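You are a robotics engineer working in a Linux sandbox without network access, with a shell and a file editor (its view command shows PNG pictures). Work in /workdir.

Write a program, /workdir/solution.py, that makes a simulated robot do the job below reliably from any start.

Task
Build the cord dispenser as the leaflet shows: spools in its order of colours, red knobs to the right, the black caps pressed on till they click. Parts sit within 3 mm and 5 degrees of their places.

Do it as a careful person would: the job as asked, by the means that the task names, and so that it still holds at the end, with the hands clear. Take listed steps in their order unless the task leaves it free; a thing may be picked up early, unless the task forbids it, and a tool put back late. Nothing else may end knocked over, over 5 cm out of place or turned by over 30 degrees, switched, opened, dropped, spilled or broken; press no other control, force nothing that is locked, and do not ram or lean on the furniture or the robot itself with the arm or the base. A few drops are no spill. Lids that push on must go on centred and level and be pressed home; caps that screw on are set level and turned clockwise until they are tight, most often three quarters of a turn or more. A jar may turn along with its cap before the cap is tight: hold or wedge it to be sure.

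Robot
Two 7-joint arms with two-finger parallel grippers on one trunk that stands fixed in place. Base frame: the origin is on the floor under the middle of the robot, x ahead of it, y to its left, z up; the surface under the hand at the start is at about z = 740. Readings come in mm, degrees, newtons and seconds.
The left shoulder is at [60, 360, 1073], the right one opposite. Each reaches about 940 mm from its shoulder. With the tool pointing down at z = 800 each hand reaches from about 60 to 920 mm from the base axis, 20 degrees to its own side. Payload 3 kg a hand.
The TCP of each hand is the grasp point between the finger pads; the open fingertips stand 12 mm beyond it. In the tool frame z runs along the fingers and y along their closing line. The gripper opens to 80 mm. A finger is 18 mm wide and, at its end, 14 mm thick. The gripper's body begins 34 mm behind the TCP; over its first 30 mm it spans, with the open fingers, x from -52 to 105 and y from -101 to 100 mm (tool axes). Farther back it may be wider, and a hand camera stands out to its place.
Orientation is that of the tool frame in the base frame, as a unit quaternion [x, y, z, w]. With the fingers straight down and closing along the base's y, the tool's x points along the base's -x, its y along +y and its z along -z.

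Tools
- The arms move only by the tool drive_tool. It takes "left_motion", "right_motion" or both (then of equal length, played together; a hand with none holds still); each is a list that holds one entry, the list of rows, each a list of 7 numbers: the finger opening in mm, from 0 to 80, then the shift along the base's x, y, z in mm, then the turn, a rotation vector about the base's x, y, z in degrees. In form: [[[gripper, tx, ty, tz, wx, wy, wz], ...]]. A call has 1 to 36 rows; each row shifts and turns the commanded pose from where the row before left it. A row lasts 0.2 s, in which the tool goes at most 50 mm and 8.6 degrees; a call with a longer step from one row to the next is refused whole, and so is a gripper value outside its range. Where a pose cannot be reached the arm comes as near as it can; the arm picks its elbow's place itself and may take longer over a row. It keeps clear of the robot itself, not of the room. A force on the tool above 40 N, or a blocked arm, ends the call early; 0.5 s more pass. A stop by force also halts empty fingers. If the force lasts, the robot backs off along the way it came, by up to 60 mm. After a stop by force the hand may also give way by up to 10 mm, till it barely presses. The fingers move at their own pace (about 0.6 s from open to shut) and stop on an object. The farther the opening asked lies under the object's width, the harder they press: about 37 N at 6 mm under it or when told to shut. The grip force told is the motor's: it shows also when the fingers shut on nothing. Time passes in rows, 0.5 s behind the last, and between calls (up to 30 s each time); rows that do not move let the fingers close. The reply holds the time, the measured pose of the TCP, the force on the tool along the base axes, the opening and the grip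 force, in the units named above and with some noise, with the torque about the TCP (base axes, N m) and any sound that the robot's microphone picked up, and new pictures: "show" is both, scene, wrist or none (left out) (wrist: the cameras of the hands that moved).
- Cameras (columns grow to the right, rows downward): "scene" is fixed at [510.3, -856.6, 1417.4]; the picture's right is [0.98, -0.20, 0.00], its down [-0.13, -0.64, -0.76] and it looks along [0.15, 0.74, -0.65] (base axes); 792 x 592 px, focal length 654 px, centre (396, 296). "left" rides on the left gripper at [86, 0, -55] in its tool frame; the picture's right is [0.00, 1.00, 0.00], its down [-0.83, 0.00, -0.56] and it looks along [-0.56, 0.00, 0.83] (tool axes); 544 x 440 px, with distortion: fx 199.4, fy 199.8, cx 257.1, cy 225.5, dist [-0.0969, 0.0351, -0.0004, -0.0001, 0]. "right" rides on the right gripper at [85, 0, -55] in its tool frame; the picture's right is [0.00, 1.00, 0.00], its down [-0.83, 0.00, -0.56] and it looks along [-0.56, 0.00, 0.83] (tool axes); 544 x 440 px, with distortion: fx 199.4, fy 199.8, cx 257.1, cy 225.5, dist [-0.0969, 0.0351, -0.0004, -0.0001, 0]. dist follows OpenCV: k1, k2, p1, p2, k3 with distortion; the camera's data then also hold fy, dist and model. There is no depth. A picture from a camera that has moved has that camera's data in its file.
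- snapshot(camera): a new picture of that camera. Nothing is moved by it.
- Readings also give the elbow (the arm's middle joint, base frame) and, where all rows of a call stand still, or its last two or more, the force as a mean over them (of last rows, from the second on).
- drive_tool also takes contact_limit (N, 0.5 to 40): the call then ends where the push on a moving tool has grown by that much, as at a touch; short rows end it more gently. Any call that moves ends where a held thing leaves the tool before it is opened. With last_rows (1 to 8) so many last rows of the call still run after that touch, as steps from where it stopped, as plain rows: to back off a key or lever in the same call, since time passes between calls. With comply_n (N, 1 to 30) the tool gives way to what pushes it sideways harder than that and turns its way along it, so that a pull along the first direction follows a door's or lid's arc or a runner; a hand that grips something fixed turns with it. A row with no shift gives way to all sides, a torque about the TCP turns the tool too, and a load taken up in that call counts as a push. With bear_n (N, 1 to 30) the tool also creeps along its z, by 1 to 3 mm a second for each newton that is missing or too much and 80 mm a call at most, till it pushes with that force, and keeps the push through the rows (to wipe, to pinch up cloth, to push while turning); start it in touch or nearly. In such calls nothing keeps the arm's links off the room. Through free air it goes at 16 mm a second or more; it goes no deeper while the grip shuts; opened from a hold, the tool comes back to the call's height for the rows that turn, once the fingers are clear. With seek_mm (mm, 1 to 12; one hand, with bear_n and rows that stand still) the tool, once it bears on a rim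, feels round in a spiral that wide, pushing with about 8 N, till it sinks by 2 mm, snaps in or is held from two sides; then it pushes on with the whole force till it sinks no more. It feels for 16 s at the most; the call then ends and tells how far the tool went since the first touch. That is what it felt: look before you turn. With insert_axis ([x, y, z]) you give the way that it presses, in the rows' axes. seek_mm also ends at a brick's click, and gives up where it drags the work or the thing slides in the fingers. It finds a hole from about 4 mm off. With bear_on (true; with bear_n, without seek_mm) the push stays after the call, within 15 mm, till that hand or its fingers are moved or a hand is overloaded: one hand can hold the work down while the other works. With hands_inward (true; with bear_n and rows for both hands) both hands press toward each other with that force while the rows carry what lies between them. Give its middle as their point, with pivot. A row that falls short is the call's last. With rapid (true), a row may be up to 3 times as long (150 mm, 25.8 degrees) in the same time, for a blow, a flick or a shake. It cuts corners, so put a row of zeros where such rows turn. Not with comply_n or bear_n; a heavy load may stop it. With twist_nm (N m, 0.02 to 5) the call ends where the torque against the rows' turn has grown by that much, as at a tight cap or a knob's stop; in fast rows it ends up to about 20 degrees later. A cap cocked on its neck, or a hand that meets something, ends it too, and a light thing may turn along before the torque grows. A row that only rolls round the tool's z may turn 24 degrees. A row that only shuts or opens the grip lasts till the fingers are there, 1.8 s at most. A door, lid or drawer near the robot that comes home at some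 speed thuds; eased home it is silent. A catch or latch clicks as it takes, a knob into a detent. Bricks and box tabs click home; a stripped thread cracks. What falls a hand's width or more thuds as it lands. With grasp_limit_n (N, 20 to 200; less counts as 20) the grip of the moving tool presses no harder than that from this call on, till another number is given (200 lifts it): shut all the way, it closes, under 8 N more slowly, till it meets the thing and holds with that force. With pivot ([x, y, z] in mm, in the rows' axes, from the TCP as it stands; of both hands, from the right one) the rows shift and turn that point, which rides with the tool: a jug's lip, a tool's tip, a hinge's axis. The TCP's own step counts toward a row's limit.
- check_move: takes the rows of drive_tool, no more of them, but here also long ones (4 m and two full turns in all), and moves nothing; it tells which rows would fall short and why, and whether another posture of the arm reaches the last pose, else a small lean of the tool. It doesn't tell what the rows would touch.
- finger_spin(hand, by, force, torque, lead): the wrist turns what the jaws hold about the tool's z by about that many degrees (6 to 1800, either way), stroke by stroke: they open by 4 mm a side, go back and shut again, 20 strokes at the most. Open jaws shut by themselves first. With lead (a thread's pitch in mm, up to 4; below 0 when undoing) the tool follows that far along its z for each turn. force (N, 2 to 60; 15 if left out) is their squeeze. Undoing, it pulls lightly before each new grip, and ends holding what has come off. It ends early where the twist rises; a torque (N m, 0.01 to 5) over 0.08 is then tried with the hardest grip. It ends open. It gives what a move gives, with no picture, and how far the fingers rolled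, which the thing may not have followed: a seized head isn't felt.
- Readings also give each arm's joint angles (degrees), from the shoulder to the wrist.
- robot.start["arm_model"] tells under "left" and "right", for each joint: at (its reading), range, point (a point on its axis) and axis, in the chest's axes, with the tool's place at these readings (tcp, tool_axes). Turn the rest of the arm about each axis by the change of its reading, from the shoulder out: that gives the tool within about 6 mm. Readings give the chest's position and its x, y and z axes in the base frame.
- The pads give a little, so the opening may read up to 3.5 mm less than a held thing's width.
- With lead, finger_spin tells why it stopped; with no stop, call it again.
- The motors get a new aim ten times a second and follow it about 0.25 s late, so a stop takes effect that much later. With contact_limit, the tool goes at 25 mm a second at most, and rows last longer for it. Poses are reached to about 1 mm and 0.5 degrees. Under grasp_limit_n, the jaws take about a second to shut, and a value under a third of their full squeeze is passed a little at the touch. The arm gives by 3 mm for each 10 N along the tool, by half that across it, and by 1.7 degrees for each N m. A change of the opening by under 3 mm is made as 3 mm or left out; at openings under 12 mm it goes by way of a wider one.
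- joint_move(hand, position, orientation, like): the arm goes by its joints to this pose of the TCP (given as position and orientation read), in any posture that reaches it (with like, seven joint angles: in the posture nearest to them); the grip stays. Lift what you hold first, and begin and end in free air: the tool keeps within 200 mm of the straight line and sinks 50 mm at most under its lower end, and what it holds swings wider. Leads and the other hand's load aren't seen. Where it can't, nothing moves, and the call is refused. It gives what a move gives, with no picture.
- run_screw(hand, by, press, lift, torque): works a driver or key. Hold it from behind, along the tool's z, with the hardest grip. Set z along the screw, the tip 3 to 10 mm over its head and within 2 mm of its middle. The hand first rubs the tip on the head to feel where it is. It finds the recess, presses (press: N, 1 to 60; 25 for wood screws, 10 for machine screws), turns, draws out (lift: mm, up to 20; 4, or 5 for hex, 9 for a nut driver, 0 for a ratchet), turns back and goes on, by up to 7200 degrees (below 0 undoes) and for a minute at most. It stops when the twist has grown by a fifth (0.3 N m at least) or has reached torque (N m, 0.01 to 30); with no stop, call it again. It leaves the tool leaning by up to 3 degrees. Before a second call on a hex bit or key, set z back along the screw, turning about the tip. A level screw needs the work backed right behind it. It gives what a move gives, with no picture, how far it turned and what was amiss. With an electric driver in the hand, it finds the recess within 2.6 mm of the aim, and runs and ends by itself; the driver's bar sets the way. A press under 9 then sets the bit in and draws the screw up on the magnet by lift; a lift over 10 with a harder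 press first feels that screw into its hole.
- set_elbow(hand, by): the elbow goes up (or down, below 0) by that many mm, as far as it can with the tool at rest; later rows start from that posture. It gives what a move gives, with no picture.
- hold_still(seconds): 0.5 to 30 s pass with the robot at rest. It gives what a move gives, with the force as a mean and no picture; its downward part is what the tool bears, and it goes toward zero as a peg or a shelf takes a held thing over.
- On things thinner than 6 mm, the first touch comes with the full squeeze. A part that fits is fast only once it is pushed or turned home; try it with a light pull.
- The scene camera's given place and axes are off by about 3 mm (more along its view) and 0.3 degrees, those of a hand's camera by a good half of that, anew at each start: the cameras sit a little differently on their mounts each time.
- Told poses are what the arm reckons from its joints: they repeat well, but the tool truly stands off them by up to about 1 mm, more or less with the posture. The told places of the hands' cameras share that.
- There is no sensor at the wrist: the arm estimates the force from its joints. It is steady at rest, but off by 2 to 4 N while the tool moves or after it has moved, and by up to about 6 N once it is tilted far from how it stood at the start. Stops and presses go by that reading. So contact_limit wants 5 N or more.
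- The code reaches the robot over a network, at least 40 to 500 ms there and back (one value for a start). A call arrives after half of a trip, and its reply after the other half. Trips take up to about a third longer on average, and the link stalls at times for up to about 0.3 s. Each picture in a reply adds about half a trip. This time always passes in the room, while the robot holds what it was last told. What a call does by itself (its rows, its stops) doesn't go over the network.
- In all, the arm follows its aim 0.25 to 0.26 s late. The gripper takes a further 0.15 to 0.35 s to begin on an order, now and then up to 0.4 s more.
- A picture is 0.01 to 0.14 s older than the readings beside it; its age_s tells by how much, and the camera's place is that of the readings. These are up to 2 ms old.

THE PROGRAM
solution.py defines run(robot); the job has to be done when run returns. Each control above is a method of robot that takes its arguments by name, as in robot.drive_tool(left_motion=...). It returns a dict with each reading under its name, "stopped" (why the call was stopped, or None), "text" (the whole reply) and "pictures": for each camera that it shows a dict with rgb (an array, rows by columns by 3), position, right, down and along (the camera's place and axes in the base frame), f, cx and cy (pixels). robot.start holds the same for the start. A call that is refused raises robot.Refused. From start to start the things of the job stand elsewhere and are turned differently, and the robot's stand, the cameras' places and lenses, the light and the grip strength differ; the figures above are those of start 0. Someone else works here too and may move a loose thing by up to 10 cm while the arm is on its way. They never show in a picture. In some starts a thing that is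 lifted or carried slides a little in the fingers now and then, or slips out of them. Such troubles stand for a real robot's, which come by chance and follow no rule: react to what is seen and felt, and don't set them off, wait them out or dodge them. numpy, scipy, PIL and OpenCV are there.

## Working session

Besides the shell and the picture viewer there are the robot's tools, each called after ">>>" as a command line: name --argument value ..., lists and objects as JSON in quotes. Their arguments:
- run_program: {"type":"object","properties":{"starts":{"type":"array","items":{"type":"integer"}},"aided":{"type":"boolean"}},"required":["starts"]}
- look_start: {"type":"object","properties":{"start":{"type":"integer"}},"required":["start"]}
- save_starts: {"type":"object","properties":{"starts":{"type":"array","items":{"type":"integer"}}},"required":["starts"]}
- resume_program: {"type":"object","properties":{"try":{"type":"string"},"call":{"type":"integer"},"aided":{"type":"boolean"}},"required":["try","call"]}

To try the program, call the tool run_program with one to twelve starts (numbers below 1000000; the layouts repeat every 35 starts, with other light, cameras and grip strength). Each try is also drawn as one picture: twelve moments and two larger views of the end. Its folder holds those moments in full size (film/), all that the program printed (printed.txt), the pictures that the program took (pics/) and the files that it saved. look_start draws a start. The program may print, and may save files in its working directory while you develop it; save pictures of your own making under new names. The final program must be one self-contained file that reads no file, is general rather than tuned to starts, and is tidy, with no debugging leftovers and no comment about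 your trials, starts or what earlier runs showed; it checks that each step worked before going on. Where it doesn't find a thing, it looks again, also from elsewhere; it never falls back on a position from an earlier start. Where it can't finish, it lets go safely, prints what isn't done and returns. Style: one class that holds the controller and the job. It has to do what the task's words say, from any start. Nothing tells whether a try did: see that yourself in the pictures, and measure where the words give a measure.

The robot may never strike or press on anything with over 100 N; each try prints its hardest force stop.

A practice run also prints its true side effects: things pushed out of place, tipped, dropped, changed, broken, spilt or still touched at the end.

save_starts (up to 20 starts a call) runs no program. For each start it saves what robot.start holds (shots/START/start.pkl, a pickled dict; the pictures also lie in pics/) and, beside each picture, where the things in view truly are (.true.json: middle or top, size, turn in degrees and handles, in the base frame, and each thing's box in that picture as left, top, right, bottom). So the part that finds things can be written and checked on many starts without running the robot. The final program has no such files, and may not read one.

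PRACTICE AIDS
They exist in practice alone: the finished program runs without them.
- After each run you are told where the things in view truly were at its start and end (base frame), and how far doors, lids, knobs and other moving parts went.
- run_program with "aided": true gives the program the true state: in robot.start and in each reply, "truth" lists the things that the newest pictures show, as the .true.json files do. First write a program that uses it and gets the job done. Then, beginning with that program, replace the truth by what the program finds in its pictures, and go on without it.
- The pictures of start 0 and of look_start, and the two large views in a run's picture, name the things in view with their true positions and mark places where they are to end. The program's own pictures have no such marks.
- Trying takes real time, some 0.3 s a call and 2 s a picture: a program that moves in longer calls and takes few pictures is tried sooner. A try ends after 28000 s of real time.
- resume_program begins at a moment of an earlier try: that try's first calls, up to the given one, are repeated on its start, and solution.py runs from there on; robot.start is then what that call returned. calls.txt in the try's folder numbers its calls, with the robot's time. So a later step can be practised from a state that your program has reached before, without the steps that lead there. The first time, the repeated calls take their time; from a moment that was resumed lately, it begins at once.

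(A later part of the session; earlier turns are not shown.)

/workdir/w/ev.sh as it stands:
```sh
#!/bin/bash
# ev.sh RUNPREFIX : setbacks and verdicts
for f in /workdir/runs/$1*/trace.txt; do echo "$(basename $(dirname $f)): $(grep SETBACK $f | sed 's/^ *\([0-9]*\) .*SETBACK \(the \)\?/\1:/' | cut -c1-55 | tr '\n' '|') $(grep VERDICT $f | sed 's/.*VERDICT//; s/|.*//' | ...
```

>>> run_program --starts '[84,85,86,87,88,89,90,91,92,93,94,95]' --aided true

```text
start 84: the program ran to its end; ended at 766 s after 289 calls; force stops 0; side effects: none; picture: runs/054_start84/film.png
truly, at the start (base frame, mm): dispenser plinth middle [749.0, -143.0, 757.0], turned -84.0 degrees; dispenser cheek middle [782.0, -355.0, 781.0], turned -85.0 degrees; dispenser cheek middle [789.0, -435.0, 781.0], turned -85.0 degrees; cherry cord spool middle [767.0, 80.0, 765.0], turned 0.0 degrees; tangerine cord spool middle [705.0, 160.0, 765.0], turned 0.0 degrees; canary cord spool middle [829.0, 80.0, 765.0], turned 0.0 degrees; fern cord spool middle [705.0, 80.0, 765.0], turned 0.0 degrees; cobalt cord spool middle [829.0, 160.0, 765.0], turned 0.0 degrees; iris cord spool middle [767.0, 160.0, 765.0], turned 0.0 degrees; spool rod middle [636.0, -410.0, 767.0], turned -175.0 degrees; spool rod middle [691.0, -405.0, 767.0], turned -175.0 degrees; rod cap middle [644.0, 160.0, 761.0], turned 180.0 degrees; rod cap middle [644.0, 80.0, 761.0], turned 180.0 degrees; spool board middle [740.0, 120.0, 749.0], turned -90.0 degrees; rod board middle [731.0, -400.0, 753.0], turned -85.0 degrees; spool pack middle [622.0, 375.0, 759.0], turned -95.0 degrees
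truly, at the end (base frame, mm): dispenser plinth middle [645.0, -74.0, 757.0], turned -91.0 degrees; dispenser cheek middle [644.0, -148.0, 782.0], turned -91.0 degrees; dispenser cheek middle [646.0, 1.0, 782.0], turned -91.0 degrees; cherry cord spool middle [618.0, -27.0, 782.0], turned 1.0 degrees; tangerine cord spool middle [617.0, -74.0, 782.0], turned 179.0 degrees; canary cord spool middle [617.0, -119.0, 782.0], turned -1.0 degrees; fern cord spool middle [675.0, -29.0, 783.0], turned -1.0 degrees; cobalt cord spool middle [673.0, -76.0, 783.0], turned -1.0 degrees; iris cord spool middle [673.0, -121.0, 782.0], turned -2.0 degrees; spool rod middle [617.0, -77.0, 782.0], turned 179.0 degrees; spool rod middle [673.0, -79.0, 782.0], turned 179.0 degrees; rod cap middle [675.0, 14.0, 782.0], turned 179.0 degrees; rod cap middle [619.0, 16.0, 782.0], turned 179.0 degrees; spool pack middle [622.0, 469.0, 759.0], turned -86.0 degrees; spool pack middle [622.0, 375.0, 759.0], turned -95.0 degrees; calculator middle [350.0, -630.0, 810.0], turned 174.0 degrees
The cord dispenser is built.
worst 1.7 far 0  0

start 85: the program ran to its end; ended at 730 s after 277 calls; force stops 0; side effects: none; picture: runs/054_start85/film.png
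truly, at the start (base frame, mm): dispenser plinth middle [713.0, -126.0, 757.0], turned -90.0 degrees; dispenser cheek middle [778.0, -362.0, 781.0], turned -86.0 degrees; dispenser cheek middle [784.0, -442.0, 781.0], turned -86.0 degrees; cherry cord spool middle [767.0, 80.0, 765.0], turned 0.0 degrees; tangerine cord spool middle [705.0, 160.0, 765.0], turned 0.0 degrees; canary cord spool middle [829.0, 80.0, 765.0], turned 0.0 degrees; fern cord spool middle [705.0, 80.0, 765.0], turned 0.0 degrees; cobalt cord spool middle [829.0, 160.0, 765.0], turned 0.0 degrees; iris cord spool middle [767.0, 160.0, 765.0], turned 0.0 degrees; spool rod middle [631.0, -415.0, 767.0], turned -176.0 degrees; spool rod middle [686.0, -411.0, 767.0], turned -176.0 degrees; rod cap middle [644.0, 160.0, 761.0], turned 180.0 degrees; rod cap middle [644.0, 80.0, 761.0], turned 180.0 degrees; rod board middle [726.0, -406.0, 753.0], turned -86.0 degrees; spool board middle [740.0, 120.0, 749.0], turned -90.0 degrees; spool pack middle [622.0, 375.0, 759.0], turned -95.0 degrees
truly, at the end (base frame, mm): dispenser plinth middle [652.0, -75.0, 757.0], turned -90.0 degrees; dispenser cheek middle [652.0, -149.0, 782.0], turned -90.0 degrees; dispenser cheek middle [653.0, 0.0, 782.0], turned -90.0 degrees; cherry cord spool middle [625.0, -30.0, 783.0], turned 0.0 degrees; tangerine cord spool middle [624.0, -76.0, 782.0], turned 0.0 degrees; canary cord spool middle [624.0, -121.0, 783.0], turned 179.0 degrees; fern cord spool middle [680.0, -29.0, 783.0], turned 0.0 degrees; cobalt cord spool middle [680.0, -76.0, 782.0], turned 180.0 degrees; iris cord spool middle [680.0, -122.0, 782.0], turned 0.0 degrees; spool rod middle [624.0, -78.0, 782.0], turned 180.0 degrees;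 spool rod middle [680.0, -80.0, 782.0], turned 180.0 degrees; rod cap middle [681.0, 13.0, 782.0], turned 180.0 degrees; rod cap middle [625.0, 15.0, 782.0], turned 180.0 degrees; spool pack middle [622.0, 469.0, 759.0], turned -86.0 degrees; spool pack middle [622.0, 375.0, 759.0], turned -95.0 degrees; calculator middle [350.0, -630.0, 810.0], turned 174.0 degrees
The cord dispenser is built.
worst 1.8 far 0  0

start 86: the program ran to its end; ended at 955 s after 365 calls; force stops 0; side effects: none; picture: runs/054_start86/film.png
truly, at the start (base frame, mm): dispenser plinth middle [773.0, -61.0, 757.0], turned -97.0 degrees; dispenser cheek middle [833.0, -350.0, 781.0], turned -125.0 degrees; dispenser cheek middle [787.0, -415.0, 781.0], turned -125.0 degrees; cherry cord spool middle [817.0, 130.0, 765.0], turned 0.0 degrees; tangerine cord spool middle [755.0, 210.0, 765.0], turned 0.0 degrees; canary cord spool middle [879.0, 130.0, 765.0], turned 0.0 degrees; fern cord spool middle [755.0, 130.0, 765.0], turned 0.0 degrees; cobalt cord spool middle [879.0, 210.0, 765.0], turned 0.0 degrees; iris cord spool middle [817.0, 210.0, 765.0], turned 0.0 degrees; spool rod middle [687.0, -297.0, 767.0], turned 145.0 degrees; spool rod middle [732.0, -328.0, 767.0], turned 145.0 degrees; rod cap middle [694.0, 210.0, 761.0], turned 180.0 degrees; rod cap middle [694.0, 130.0, 761.0], turned 180.0 degrees; rod board middle [765.0, -351.0, 753.0], turned -125.0 degrees; spool pack middle [672.0, 425.0, 759.0], turned -95.0 degrees; spool board middle [790.0, 170.0, 749.0], turned -90.0 degrees
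truly, at the end (base frame, mm): dispenser plinth middle [690.0, -2.0, 757.0], turned -91.0 degrees; dispenser cheek middle [689.0, -76.0, 782.0], turned -91.0 degrees; dispenser cheek middle [691.0, 73.0, 782.0], turned -91.0 degrees; cherry cord spool middle [663.0, 44.0, 783.0], turned -1.0 degrees; tangerine cord spool middle [662.0, -1.0, 783.0], turned 179.0 degrees; canary cord spool middle [662.0, -47.0, 783.0], turned -1.0 degrees; fern cord spool middle [719.0, 44.0, 783.0], turned -1.0 degrees; cobalt cord spool middle [718.0, -2.0, 783.0], turned -1.0 degrees; iris cord spool middle [718.0, -48.0, 783.0], turned -1.0 degrees; spool rod middle [662.0, -5.0, 782.0], turned 179.0 degrees; spool rod middle [718.0, -5.0, 782.0], turned 179.0 degrees; rod cap middle [663.0, 88.0, 782.0], turned 179.0 degrees; rod cap middle [719.0, 88.0, 782.0], turned 179.0 degrees; calculator middle [400.0, -580.0, 810.0], turned 174.0 degrees; rubber stamp middle [430.0, -700.0, 839.0], turned -172.0 degrees; spool pack middle [672.0, 425.0, 759.0], turned -95.0 degrees
The cord dispenser is built.
worst 1.6 far 0  2

start 87: the program ran to its end; ended at 760 s after 283 calls; force stops 0; side effects: none; picture: runs/054_start87/film.png
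truly, at the start (base frame, mm): dispenser plinth middle [711.0, -98.0, 757.0], turned -77.0 degrees; dispenser cheek middle [775.0, -306.0, 781.0], turned -81.0 degrees; dispenser cheek middle [788.0, -385.0, 781.0], turned -81.0 degrees; cherry cord spool middle [765.0, 126.0, 765.0], turned -3.0 degrees; tangerine cord spool middle [707.0, 208.0, 765.0], turned -3.0 degrees; canary cord spool middle [827.0, 123.0, 765.0], turned -3.0 degrees; fern cord spool middle [703.0, 129.0, 765.0], turned -3.0 degrees; cobalt cord spool middle [831.0, 203.0, 765.0], turned -3.0 degrees; iris cord spool middle [769.0, 206.0, 765.0], turned -3.0 degrees; spool rod middle [633.0, -370.0, 767.0], turned -171.0 degrees; spool rod middle [687.0, -361.0, 767.0], turned -171.0 degrees; rod cap middle [647.0, 211.0, 761.0], turned 177.0 degrees; rod cap middle [643.0, 131.0, 761.0], turned 177.0 degrees; rod board middle [727.0, -354.0, 753.0], turned -81.0 degrees; spool board middle [741.0, 167.0, 749.0], turned -93.0 degrees; calculator middle [350.0, -580.0, 810.0], turned 174.0 degrees
truly, at the end (base frame, mm): dispenser plinth middle [665.0, -50.0, 757.0], turned -90.0 degrees; dispenser cheek middle [665.0, -124.0, 782.0], turned -90.0 degrees; dispenser cheek middle [665.0, 25.0, 782.0], turned -90.0 degrees; cherry cord spool middle [638.0, -5.0, 782.0], turned 0.0 degrees; tangerine cord spool middle [638.0, -51.0, 783.0], turned 0.0 degrees; canary cord spool middle [638.0, -96.0, 782.0], turned -2.0 degrees; fern cord spool middle [694.0, -4.0, 783.0], turned 0.0 degrees; cobalt cord spool middle [694.0, -50.0, 783.0], turned 0.0 degrees; iris cord spool middle [694.0, -96.0, 782.0], turned 0.0 degrees; spool rod middle [637.0, -54.0, 782.0], turned 180.0 degrees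; spool rod middle [693.0, -54.0, 782.0], turned 180.0 degrees; rod cap middle [637.0, 39.0, 782.0], turned 0.0 degrees; rod cap middle [693.0, 39.0, 782.0], turned 180.0 degrees; spool pack middle [622.0, 425.0, 759.0], turned -95.0 degrees; calculator middle [350.0, -580.0, 810.0], turned 174.0 degrees; spool pack middle [622.0, 519.0, 759.0], turned -86.0 degrees
The cord dispenser is built.
worst 1.6 far 0  0

start 88: the program ran to its end; ended at 722 s after 284 calls; force stops 0; side effects: none; picture: runs/054_start88/film.png
truly, at the start (base frame, mm): dispenser plinth middle [725.0, -110.0, 757.0], turned -96.0 degrees; dispenser cheek middle [791.0, -354.0, 781.0], turned -89.0 degrees; dispenser cheek middle [792.0, -434.0, 781.0], turned -89.0 degrees; cherry cord spool middle [767.0, 80.0, 765.0], turned 0.0 degrees; tangerine cord spool middle [705.0, 160.0, 765.0], turned 0.0 degrees; canary cord spool middle [829.0, 80.0, 765.0], turned 0.0 degrees; fern cord spool middle [705.0, 80.0, 765.0], turned 0.0 degrees; cobalt cord spool middle [829.0, 160.0, 765.0], turned 0.0 degrees; iris cord spool middle [767.0, 160.0, 765.0], turned 0.0 degrees; spool rod middle [641.0, -396.0, 767.0], turned -179.0 degrees; spool rod middle [696.0, -396.0, 767.0], turned -179.0 degrees; rod cap middle [644.0, 160.0, 761.0], turned 180.0 degrees; rod cap middle [644.0, 80.0, 761.0], turned 180.0 degrees; rod board middle [736.0, -394.0, 753.0], turned -89.0 degrees; spool pack middle [622.0, 375.0, 759.0], turned -95.0 degrees; spool pack middle [710.0, 375.0, 759.0], turned -84.0 degrees
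truly, at the end (base frame, mm): dispenser plinth middle [652.0, -71.0, 757.0], turned -91.0 degrees; dispenser cheek middle [651.0, -146.0, 782.0], turned -91.0 degrees; dispenser cheek middle [652.0, 3.0, 782.0], turned -91.0 degrees; cherry cord spool middle [625.0, -25.0, 782.0], turned -1.0 degrees; tangerine cord spool middle [623.0, -73.0, 782.0], turned 179.0 degrees; canary cord spool middle [623.0, -117.0, 782.0], turned -180.0 degrees; fern cord spool middle [680.0, -27.0, 783.0], turned -1.0 degrees; cobalt cord spool middle [679.0, -73.0, 782.0], turned 179.0 degrees; iris cord spool middle [679.0, -118.0, 782.0], turned -2.0 degrees; spool rod middle [623.0, -74.0, 782.0], turned 179.0 degrees; spool rod middle [679.0, -75.0, 782.0], turned 179.0 degrees; rod cap middle [680.0, 18.0, 782.0], turned 179.0 degrees; rod cap middle [624.0, 19.0, 782.0], turned 179.0 degrees; spool pack middle [622.0, 469.0, 759.0], turned -86.0 degrees; spool pack middle [622.0, 375.0, 759.0], turned -95.0 degrees; calculator middle [350.0, -630.0, 810.0], turned 174.0 degrees
The cord dispenser is built.
worst 2.7 far 0 tangerine cord spool [ 2.5 -1.  -0.3] 0 0

start 89: the program ran to its end; ended at 767 s after 309 calls; force stops 0; side effects: none; picture: runs/054_start89/film.png
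truly, at the start (base frame, mm): dispenser plinth middle [712.0, -228.0, 757.0], turned -118.0 degrees; dispenser cheek middle [789.0, -462.0, 781.0], turned -88.0 degrees; dispenser cheek middle [792.0, -542.0, 781.0], turned -88.0 degrees; cherry cord spool middle [767.0, -20.0, 765.0], turned 0.0 degrees; tangerine cord spool middle [705.0, 60.0, 765.0], turned 0.0 degrees; canary cord spool middle [829.0, -20.0, 765.0], turned 0.0 degrees; fern cord spool middle [705.0, -20.0, 765.0], turned 0.0 degrees; cobalt cord spool middle [829.0, 60.0, 765.0], turned 0.0 degrees; iris cord spool middle [767.0, 60.0, 765.0], turned 0.0 degrees; spool rod middle [640.0, -508.0, 767.0], turned -178.0 degrees; spool rod middle [695.0, -506.0, 767.0], turned -178.0 degrees; rod cap middle [644.0, 60.0, 761.0], turned 180.0 degrees; rod cap middle [644.0, -20.0, 761.0], turned 180.0 degrees; calculator middle [350.0, -730.0, 810.0], turned 174.0 degrees; rubber stamp middle [380.0, -850.0, 839.0], turned -172.0 degrees; spool pack middle [622.0, 369.0, 759.0], turned -86.0 degrees
truly, at the end (base frame, mm): dispenser plinth middle [616.0, -173.0, 757.0], turned -92.0 degrees; dispenser cheek middle [614.0, -248.0, 782.0], turned -92.0 degrees; dispenser cheek middle [618.0, -99.0, 782.0], turned -92.0 degrees; cherry cord spool middle [590.0, -126.0, 783.0], turned -2.0 degrees; tangerine cord spool middle [588.0, -172.0, 782.0], turned -2.0 degrees; canary cord spool middle [586.0, -219.0, 782.0], turned -2.0 degrees; fern cord spool middle [646.0, -128.0, 782.0], turned -2.0 degrees; cobalt cord spool middle [643.0, -174.0, 783.0], turned -2.0 degrees; iris cord spool middle [643.0, -220.0, 782.0], turned -2.0 degrees; spool rod middle [588.0, -175.0, 782.0], turned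 178.0 degrees; spool rod middle [644.0, -177.0, 782.0], turned 178.0 degrees; rod cap middle [646.0, -84.0, 782.0], turned -1.0 degrees; rod cap middle [590.0, -83.0, 782.0], turned 1.0 degrees; spool pack middle [622.0, 369.0, 759.0], turned -86.0 degrees; spool pack middle [622.0, 275.0, 759.0], turned -95.0 degrees; spool pack middle [710.0, 369.0, 759.0], turned -92.0 degrees
The cord dispenser is built.
worst 1.7 far 0  0

start 90: the program ran to its end; ended at 848 s after 307 calls; force stops 0; side effects: none; picture: runs/054_start90/film.png
truly, at the start (base frame, mm): dispenser plinth middle [772.0, -98.0, 757.0], turned -68.0 degrees; dispenser cheek middle [824.0, -312.0, 781.0], turned -79.0 degrees; dispenser cheek middle [840.0, -391.0, 781.0], turned -79.0 degrees; cherry cord spool middle [817.0, 130.0, 765.0], turned 0.0 degrees; tangerine cord spool middle [755.0, 210.0, 765.0], turned 0.0 degrees; canary cord spool middle [879.0, 130.0, 765.0], turned 0.0 degrees; fern cord spool middle [755.0, 130.0, 765.0], turned 0.0 degrees; cobalt cord spool middle [879.0, 210.0, 765.0], turned 0.0 degrees; iris cord spool middle [817.0, 210.0, 765.0], turned 0.0 degrees; spool rod middle [685.0, -383.0, 767.0], turned -169.0 degrees; spool rod middle [739.0, -372.0, 767.0], turned -169.0 degrees; rod cap middle [694.0, 210.0, 761.0], turned 180.0 degrees; rod cap middle [694.0, 130.0, 761.0], turned 180.0 degrees; spool pack middle [672.0, 519.0, 759.0], turned -86.0 degrees; rod board middle [778.0, -363.0, 753.0], turned -79.0 degrees; calculator middle [400.0, -580.0, 810.0], turned 174.0 degrees
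truly, at the end (base frame, mm): dispenser plinth middle [684.0, -22.0, 757.0], turned -90.0 degrees; dispenser cheek middle [684.0, -96.0, 782.0], turned -90.0 degrees; dispenser cheek middle [685.0, 52.0, 782.0], turned -90.0 degrees; cherry cord spool middle [657.0, 24.0, 783.0], turned -1.0 degrees; tangerine cord spool middle [657.0, -23.0, 782.0], turned 0.0 degrees; canary cord spool middle [656.0, -68.0, 782.0], turned -1.0 degrees; fern cord spool middle [713.0, 23.0, 782.0], turned 0.0 degrees; cobalt cord spool middle [712.0, -24.0, 783.0], turned 0.0 degrees; iris cord spool middle [713.0, -69.0, 782.0], turned 0.0 degrees; spool rod middle [656.0, -25.0, 782.0], turned 180.0 degrees; spool rod middle [712.0, -25.0, 782.0], turned 180.0 degrees; rod cap middle [713.0, 68.0, 782.0], turned 180.0 degrees; rod cap middle [657.0, 68.0, 782.0], turned 180.0 degrees; calculator middle [400.0, -580.0, 810.0], turned 174.0 degrees; rubber stamp middle [430.0, -700.0, 839.0], turned -172.0 degrees; spool pack middle [672.0, 425.0, 759.0], turned -95.0 degrees
The cord dispenser is built.
worst 2.1 far 0  0

start 91: the program ran to its end; ended at 856 s after 288 calls; force stops 0; side effects: none; picture: runs/054_start91/film.png
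truly, at the start (base frame, mm): dispenser plinth middle [704.0, -133.0, 757.0], turned -121.0 degrees; dispenser cheek middle [788.0, -355.0, 781.0], turned -92.0 degrees; dispenser cheek middle [785.0, -435.0, 781.0], turned -92.0 degrees; cherry cord spool middle [767.0, 80.0, 765.0], turned 0.0 degrees; tangerine cord spool middle [705.0, 160.0, 765.0], turned 0.0 degrees; canary cord spool middle [829.0, 80.0, 765.0], turned 0.0 degrees; fern cord spool middle [705.0, 80.0, 765.0], turned 0.0 degrees; cobalt cord spool middle [829.0, 160.0, 765.0], turned 0.0 degrees; iris cord spool middle [767.0, 160.0, 765.0], turned 0.0 degrees; spool rod middle [636.0, -392.0, 767.0], turned 178.0 degrees; spool rod middle [691.0, -393.0, 767.0], turned 178.0 degrees; rod cap middle [644.0, 160.0, 761.0], turned 180.0 degrees; rod cap middle [644.0, 80.0, 761.0], turned 180.0 degrees; rod board middle [732.0, -394.0, 753.0], turned -92.0 degrees; spool pack middle [622.0, 375.0, 759.0], turned -95.0 degrees; spool board middle [740.0, 120.0, 749.0], turned -90.0 degrees
truly, at the end (base frame, mm): dispenser plinth middle [649.0, -74.0, 757.0], turned -91.0 degrees; dispenser cheek middle [648.0, -148.0, 782.0], turned -91.0 degrees; dispenser cheek middle [651.0, 1.0, 782.0], turned -91.0 degrees; cherry cord spool middle [623.0, -28.0, 782.0], turned -1.0 degrees; tangerine cord spool middle [621.0, -74.0, 782.0], turned 179.0 degrees; canary cord spool middle [620.0, -119.0, 782.0], turned 180.0 degrees; fern cord spool middle [679.0, -29.0, 782.0], turned -1.0 degrees; cobalt cord spool middle [677.0, -75.0, 783.0], turned 179.0 degrees; iris cord spool middle [677.0, -121.0, 782.0], turned -1.0 degrees; spool rod middle [622.0, -77.0, 782.0], turned 179.0 degrees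; spool rod middle [678.0, -77.0, 782.0], turned 179.0 degrees; rod cap middle [624.0, 16.0, 782.0], turned -1.0 degrees; rod cap middle [680.0, 16.0, 782.0], turned 179.0 degrees; spool pack middle [622.0, 469.0, 759.0], turned -86.0 degrees; spool pack middle [622.0, 375.0, 759.0], turned -95.0 degrees; calculator middle [350.0, -630.0, 810.0], turned 174.0 degrees
The cord dispenser is built.
worst 2.0 far 0  0

start 92: the program ran to its end; ended at 811 s after 314 calls; force stops 0; side effects: none; picture: runs/054_start92/film.png
truly, at the start (base frame, mm): dispenser plinth middle [771.0, -67.0, 757.0], turned -71.0 degrees; dispenser cheek middle [845.0, -319.0, 781.0], turned -93.0 degrees; dispenser cheek middle [841.0, -399.0, 781.0], turned -93.0 degrees; cherry cord spool middle [817.0, 130.0, 765.0], turned 0.0 degrees; tangerine cord spool middle [755.0, 210.0, 765.0], turned 0.0 degrees; canary cord spool middle [879.0, 130.0, 765.0], turned 0.0 degrees; fern cord spool middle [755.0, 130.0, 765.0], turned 0.0 degrees; cobalt cord spool middle [879.0, 210.0, 765.0], turned 0.0 degrees; iris cord spool middle [817.0, 210.0, 765.0], turned 0.0 degrees; spool rod middle [692.0, -352.0, 767.0], turned 177.0 degrees; spool rod middle [747.0, -355.0, 767.0], turned 177.0 degrees; rod cap middle [694.0, 210.0, 761.0], turned 180.0 degrees; rod cap middle [694.0, 130.0, 761.0], turned 180.0 degrees; spool board middle [790.0, 170.0, 749.0], turned -90.0 degrees; rod board middle [788.0, -356.0, 753.0], turned -93.0 degrees; spool pack middle [672.0, 425.0, 759.0], turned -95.0 degrees
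truly, at the end (base frame, mm): dispenser plinth middle [685.0, -18.0, 757.0], turned -91.0 degrees; dispenser cheek middle [684.0, -92.0, 782.0], turned -91.0 degrees; dispenser cheek middle [685.0, 57.0, 782.0], turned -91.0 degrees; cherry cord spool middle [658.0, 28.0, 783.0], turned -1.0 degrees; tangerine cord spool middle [657.0, -18.0, 782.0], turned -1.0 degrees; canary cord spool middle [656.0, -64.0, 782.0], turned 179.0 degrees; fern cord spool middle [714.0, 28.0, 782.0], turned -1.0 degrees; cobalt cord spool middle [713.0, -19.0, 782.0], turned -1.0 degrees; iris cord spool middle [713.0, -65.0, 782.0], turned -1.0 degrees; spool rod middle [656.0, -21.0, 782.0], turned 179.0 degrees; spool rod middle [712.0, -22.0, 782.0], turned 179.0 degrees; rod cap middle [714.0, 71.0, 782.0], turned -1.0 degrees; rod cap middle [658.0, 72.0, 782.0], turned -1.0 degrees; calculator middle [400.0, -580.0, 810.0], turned 174.0 degrees; rubber stamp middle [430.0, -700.0, 839.0], turned -172.0 degrees; spool pack middle [672.0, 425.0, 759.0], turned -95.0 degrees
The cord dispenser is built.
worst 2.0 far 0  0

start 93: the program ran to its end; ended at 734 s after 293 calls; force stops 0; side effects: none; picture: runs/054_start93/film.png
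truly, at the start (base frame, mm): dispenser plinth middle [702.0, -139.0, 757.0], turned -91.0 degrees; dispenser cheek middle [774.0, -336.0, 781.0], turned -76.0 degrees; dispenser cheek middle [793.0, -414.0, 781.0], turned -76.0 degrees; cherry cord spool middle [767.0, 80.0, 765.0], turned 0.0 degrees; tangerine cord spool middle [705.0, 160.0, 765.0], turned 0.0 degrees; canary cord spool middle [829.0, 80.0, 765.0], turned 0.0 degrees; fern cord spool middle [705.0, 80.0, 765.0], turned 0.0 degrees; cobalt cord spool middle [829.0, 160.0, 765.0], turned 0.0 degrees; iris cord spool middle [767.0, 160.0, 765.0], turned 0.0 degrees; spool rod middle [637.0, -412.0, 767.0], turned -166.0 degrees; spool rod middle [691.0, -399.0, 767.0], turned -166.0 degrees; rod cap middle [644.0, 160.0, 761.0], turned 180.0 degrees; rod cap middle [644.0, 80.0, 761.0], turned 180.0 degrees; rod board middle [730.0, -388.0, 753.0], turned -76.0 degrees; spool board middle [740.0, 120.0, 749.0], turned -90.0 degrees; spool pack middle [622.0, 375.0, 759.0], turned -95.0 degrees
truly, at the end (base frame, mm): dispenser plinth middle [631.0, -97.0, 757.0], turned -91.0 degrees; dispenser cheek middle [630.0, -171.0, 782.0], turned -91.0 degrees; dispenser cheek middle [631.0, -22.0, 782.0], turned -91.0 degrees; cherry cord spool middle [604.0, -51.0, 782.0], turned -1.0 degrees; tangerine cord spool middle [603.0, -96.0, 782.0], turned -1.0 degrees; canary cord spool middle [602.0, -142.0, 782.0], turned 179.0 degrees; fern cord spool middle [660.0, -52.0, 782.0], turned -1.0 degrees; cobalt cord spool middle [659.0, -97.0, 782.0], turned -1.0 degrees; iris cord spool middle [659.0, -143.0, 782.0], turned -1.0 degrees; spool rod middle [603.0, -100.0, 782.0], turned 179.0 degrees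; spool rod middle [659.0, -101.0, 782.0], turned 179.0 degrees; rod cap middle [660.0, -8.0, 782.0], turned -1.0 degrees; rod cap middle [604.0, -7.0, 782.0], turned 0.0 degrees; spool pack middle [622.0, 469.0, 759.0], turned -86.0 degrees; spool pack middle [622.0, 375.0, 759.0], turned -95.0 degrees; calculator middle [350.0, -630.0, 810.0], turned 174.0 degrees
The cord dispenser is built.
worst 2.0 far 0  0

start 94: the program ran to its end; ended at 713 s after 283 calls; force stops 1, the hardest at 41 N; side effects: none; picture: runs/054_start94/film.png
truly, at the start (base frame, mm): dispenser plinth middle [703.0, -127.0, 757.0], turned -112.0 degrees; dispenser cheek middle [778.0, -373.0, 781.0], turned -87.0 degrees; dispenser cheek middle [782.0, -453.0, 781.0], turned -87.0 degrees; cherry cord spool middle [767.0, 80.0, 765.0], turned 0.0 degrees; tangerine cord spool middle [705.0, 160.0, 765.0], turned 0.0 degrees; canary cord spool middle [829.0, 80.0, 765.0], turned 0.0 degrees; fern cord spool middle [705.0, 80.0, 765.0], turned 0.0 degrees; cobalt cord spool middle [829.0, 160.0, 765.0], turned 0.0 degrees; iris cord spool middle [767.0, 160.0, 765.0], turned 0.0 degrees; spool rod middle [630.0, -421.0, 767.0], turned -177.0 degrees; spool rod middle [684.0, -419.0, 767.0], turned -177.0 degrees; rod cap middle [644.0, 160.0, 761.0], turned 180.0 degrees; rod cap middle [644.0, 80.0, 761.0], turned 180.0 degrees; spool pack middle [622.0, 375.0, 759.0], turned -95.0 degrees; spool board middle [740.0, 120.0, 749.0], turned -90.0 degrees; spool pack middle [710.0, 375.0, 759.0], turned -84.0 degrees
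truly, at the end (base frame, mm): dispenser plinth middle [649.0, -76.0, 757.0], turned -91.0 degrees; dispenser cheek middle [648.0, -150.0, 782.0], turned -91.0 degrees; dispenser cheek middle [651.0, -1.0, 782.0], turned -91.0 degrees; cherry cord spool middle [623.0, -30.0, 783.0], turned -1.0 degrees; tangerine cord spool middle [622.0, -76.0, 783.0], turned -1.0 degrees; canary cord spool middle [620.0, -121.0, 783.0], turned 179.0 degrees; fern cord spool middle [679.0, -31.0, 783.0], turned -1.0 degrees; cobalt cord spool middle [677.0, -78.0, 783.0], turned -1.0 degrees; iris cord spool middle [677.0, -123.0, 782.0], turned -1.0 degrees; spool rod middle [621.0, -79.0, 782.0], turned 179.0 degrees; spool rod middle [677.0, -80.0, 782.0], turned 179.0 degrees; rod cap middle [679.0, 13.0, 782.0], turned 179.0 degrees; rod cap middle [623.0, 14.0, 782.0], turned 179.0 degrees; spool pack middle [622.0, 469.0, 759.0], turned -86.0 degrees; spool pack middle [622.0, 375.0, 759.0], turned -95.0 degrees; calculator middle [350.0, -630.0, 810.0], turned 174.0 degrees
The cord dispenser is built.
worst 1.7 far 0  0

start 95: the program ran to its end; ended at 1011 s after 340 calls; force stops 0; side effects: none; picture: runs/054_start95/film.png
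truly, at the start (base frame, mm): dispenser plinth middle [721.0, -255.0, 757.0], turned -73.0 degrees; dispenser cheek middle [780.0, -466.0, 781.0], turned -83.0 degrees; dispenser cheek middle [790.0, -545.0, 781.0], turned -83.0 degrees; cherry cord spool middle [767.0, -20.0, 765.0], turned 0.0 degrees; tangerine cord spool middle [705.0, 60.0, 765.0], turned 0.0 degrees; canary cord spool middle [829.0, -20.0, 765.0], turned 0.0 degrees; fern cord spool middle [705.0, -20.0, 765.0], turned 0.0 degrees; cobalt cord spool middle [829.0, 60.0, 765.0], turned 0.0 degrees; iris cord spool middle [767.0, 60.0, 765.0], turned 0.0 degrees; spool rod middle [636.0, -525.0, 767.0], turned -173.0 degrees; spool rod middle [690.0, -518.0, 767.0], turned -173.0 degrees; rod cap middle [644.0, 60.0, 761.0], turned 180.0 degrees; rod cap middle [644.0, -20.0, 761.0], turned 180.0 degrees; spool pack middle [622.0, 369.0, 759.0], turned -86.0 degrees
truly, at the end (base frame, mm): dispenser plinth middle [615.0, -170.0, 757.0], turned -90.0 degrees; dispenser cheek middle [614.0, -245.0, 782.0], turned -90.0 degrees; dispenser cheek middle [615.0, -96.0, 782.0], turned -90.0 degrees; cherry cord spool middle [587.0, -124.0, 783.0], turned 0.0 degrees; tangerine cord spool middle [587.0, -171.0, 782.0], turned 0.0 degrees; canary cord spool middle [586.0, -216.0, 782.0], turned 0.0 degrees; fern cord spool middle [643.0, -125.0, 783.0], turned 0.0 degrees; cobalt cord spool middle [643.0, -171.0, 782.0], turned 0.0 degrees; iris cord spool middle [643.0, -217.0, 782.0], turned 0.0 degrees; spool rod middle [586.0, -174.0, 782.0], turned 180.0 degrees; spool rod middle [642.0, -174.0, 782.0], turned 180.0 degrees; rod cap middle [643.0, -81.0, 782.0], turned 180.0 degrees;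 rod cap middle [587.0, -81.0, 782.0], turned 0.0 degrees; spool pack middle [622.0, 369.0, 759.0], turned -86.0 degrees; spool pack middle [622.0, 275.0, 759.0], turned -95.0 degrees; spool pack middle [710.0, 369.0, 759.0], turned -92.0 degrees
The cord dispenser is built.
worst 1.8 far 0  2
```

```bash
cd /workdir; ls; ls w dev runs | head -150; wc -l dev/*.py
```

```text
dev
dev_ctx5
pics
runs
shots
solution.py
start0
w
dev:
__pycache__
base.py
core.py
exp1.py
harness.py
job.py
ld.py
m1.py
m2.py
m3.py
m4.py
m5.py
m6.py
m7.py
m7b.py
mont.py
see.py
vis.py

runs:
003_start0
004_start0
004_start14
004_start15
005_start0
006_start0
007_start0
007_start14
007_start15
007_start3
008_start17
008_start23
008_start5
009_start0
010_start0
011_start0
012_start0
013_start0
013_start14
014_start0
015_start0
016_start0
017_start0
018_start1
018_start10
018_start11
018_start12
018_start13
018_start15
018_start2
018_start4
018_start6
018_start7
018_start8
018_start9
019_start0
020_start0
021_start0
022_start0
023_start1
023_start2
023_start3
023_start4
023_start5
023_start6
023_start7
023_start8
024_start1
024_start3
025_start1
025_start3
026_start1
026_start3
027_start1
028_start0
028_start2
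028_start4
028_start5
028_start6
028_start7
029_start2
030_start2
031_start4
032_start6
033_start10
033_start11
033_start12
033_start4
033_start5
033_start6
033_start8
033_start9
034_start1013
034_start1014
035_start16
035_start17
035_start18
035_start19
035_start20
035_start21
035_start22
035_start24
036_start25
036_start26
036_start27
036_start28
036_start29
036_start30
037_start17
037_start21
037_start22
037_start24
037_start31
037_start32
037_start33
037_start34
038_start17
038_start21
038_start22
038_start26
038_start31
038_start34
039_start1
039_start14
039_start22
039_start27
039_start5
039_start9
040_start9
041_start9
042_start9
043_start35
043_start37
043_start39
043_start41
043_start43
043_start45
043_start47
043_start50
044_start36
044_start38
044_start40
044_start42
044_start44
044_start46
044_start48
044_start49
045_start38
046_start40
    52 dev/base.py
   389 dev/core.py
   202 dev/exp1.py
   141 dev/harness.py
  1301 dev/job.py
    34 dev/ld.py
    37 dev/m1.py
    26 dev/m2.py
    38 dev/m3.py
    23 dev/m4.py
    52 dev/m5.py
    58 dev/m6.py
    29 dev/m7.py
    33 dev/m7b.py
    16 dev/mont.py
   484 dev/see.py
    92 dev/vis.py
  3007 total
```

```bash
cd /workdir; bash w/ev.sh 054 2>&1 | head -100
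```

```text
054_start84:   worst 1.7 far 0  
054_start85:   worst 1.8 far 0  
054_start86: 164:orange spool slipped out of the fingers|224:rod does not go through|  worst 1.6 far 0  
054_start87:   worst 1.6 far 0  
054_start88:   worst 2.7 far 0 tangerine cord spool [ 2.5 -1.  -0.3] 0 
054_start89:   worst 1.7 far 0  
054_start90:   worst 2.1 far 0  
054_start91:   worst 2.0 far 0  
054_start92:   worst 2.0 far 0  
054_start93:   worst 2.0 far 0  
054_start94:   worst 1.7 far 0  
054_start95: 76:fingers did not get hold of the purple spool|120:blue spool slipped out of the fingers|  worst 1.8 far 0  
```

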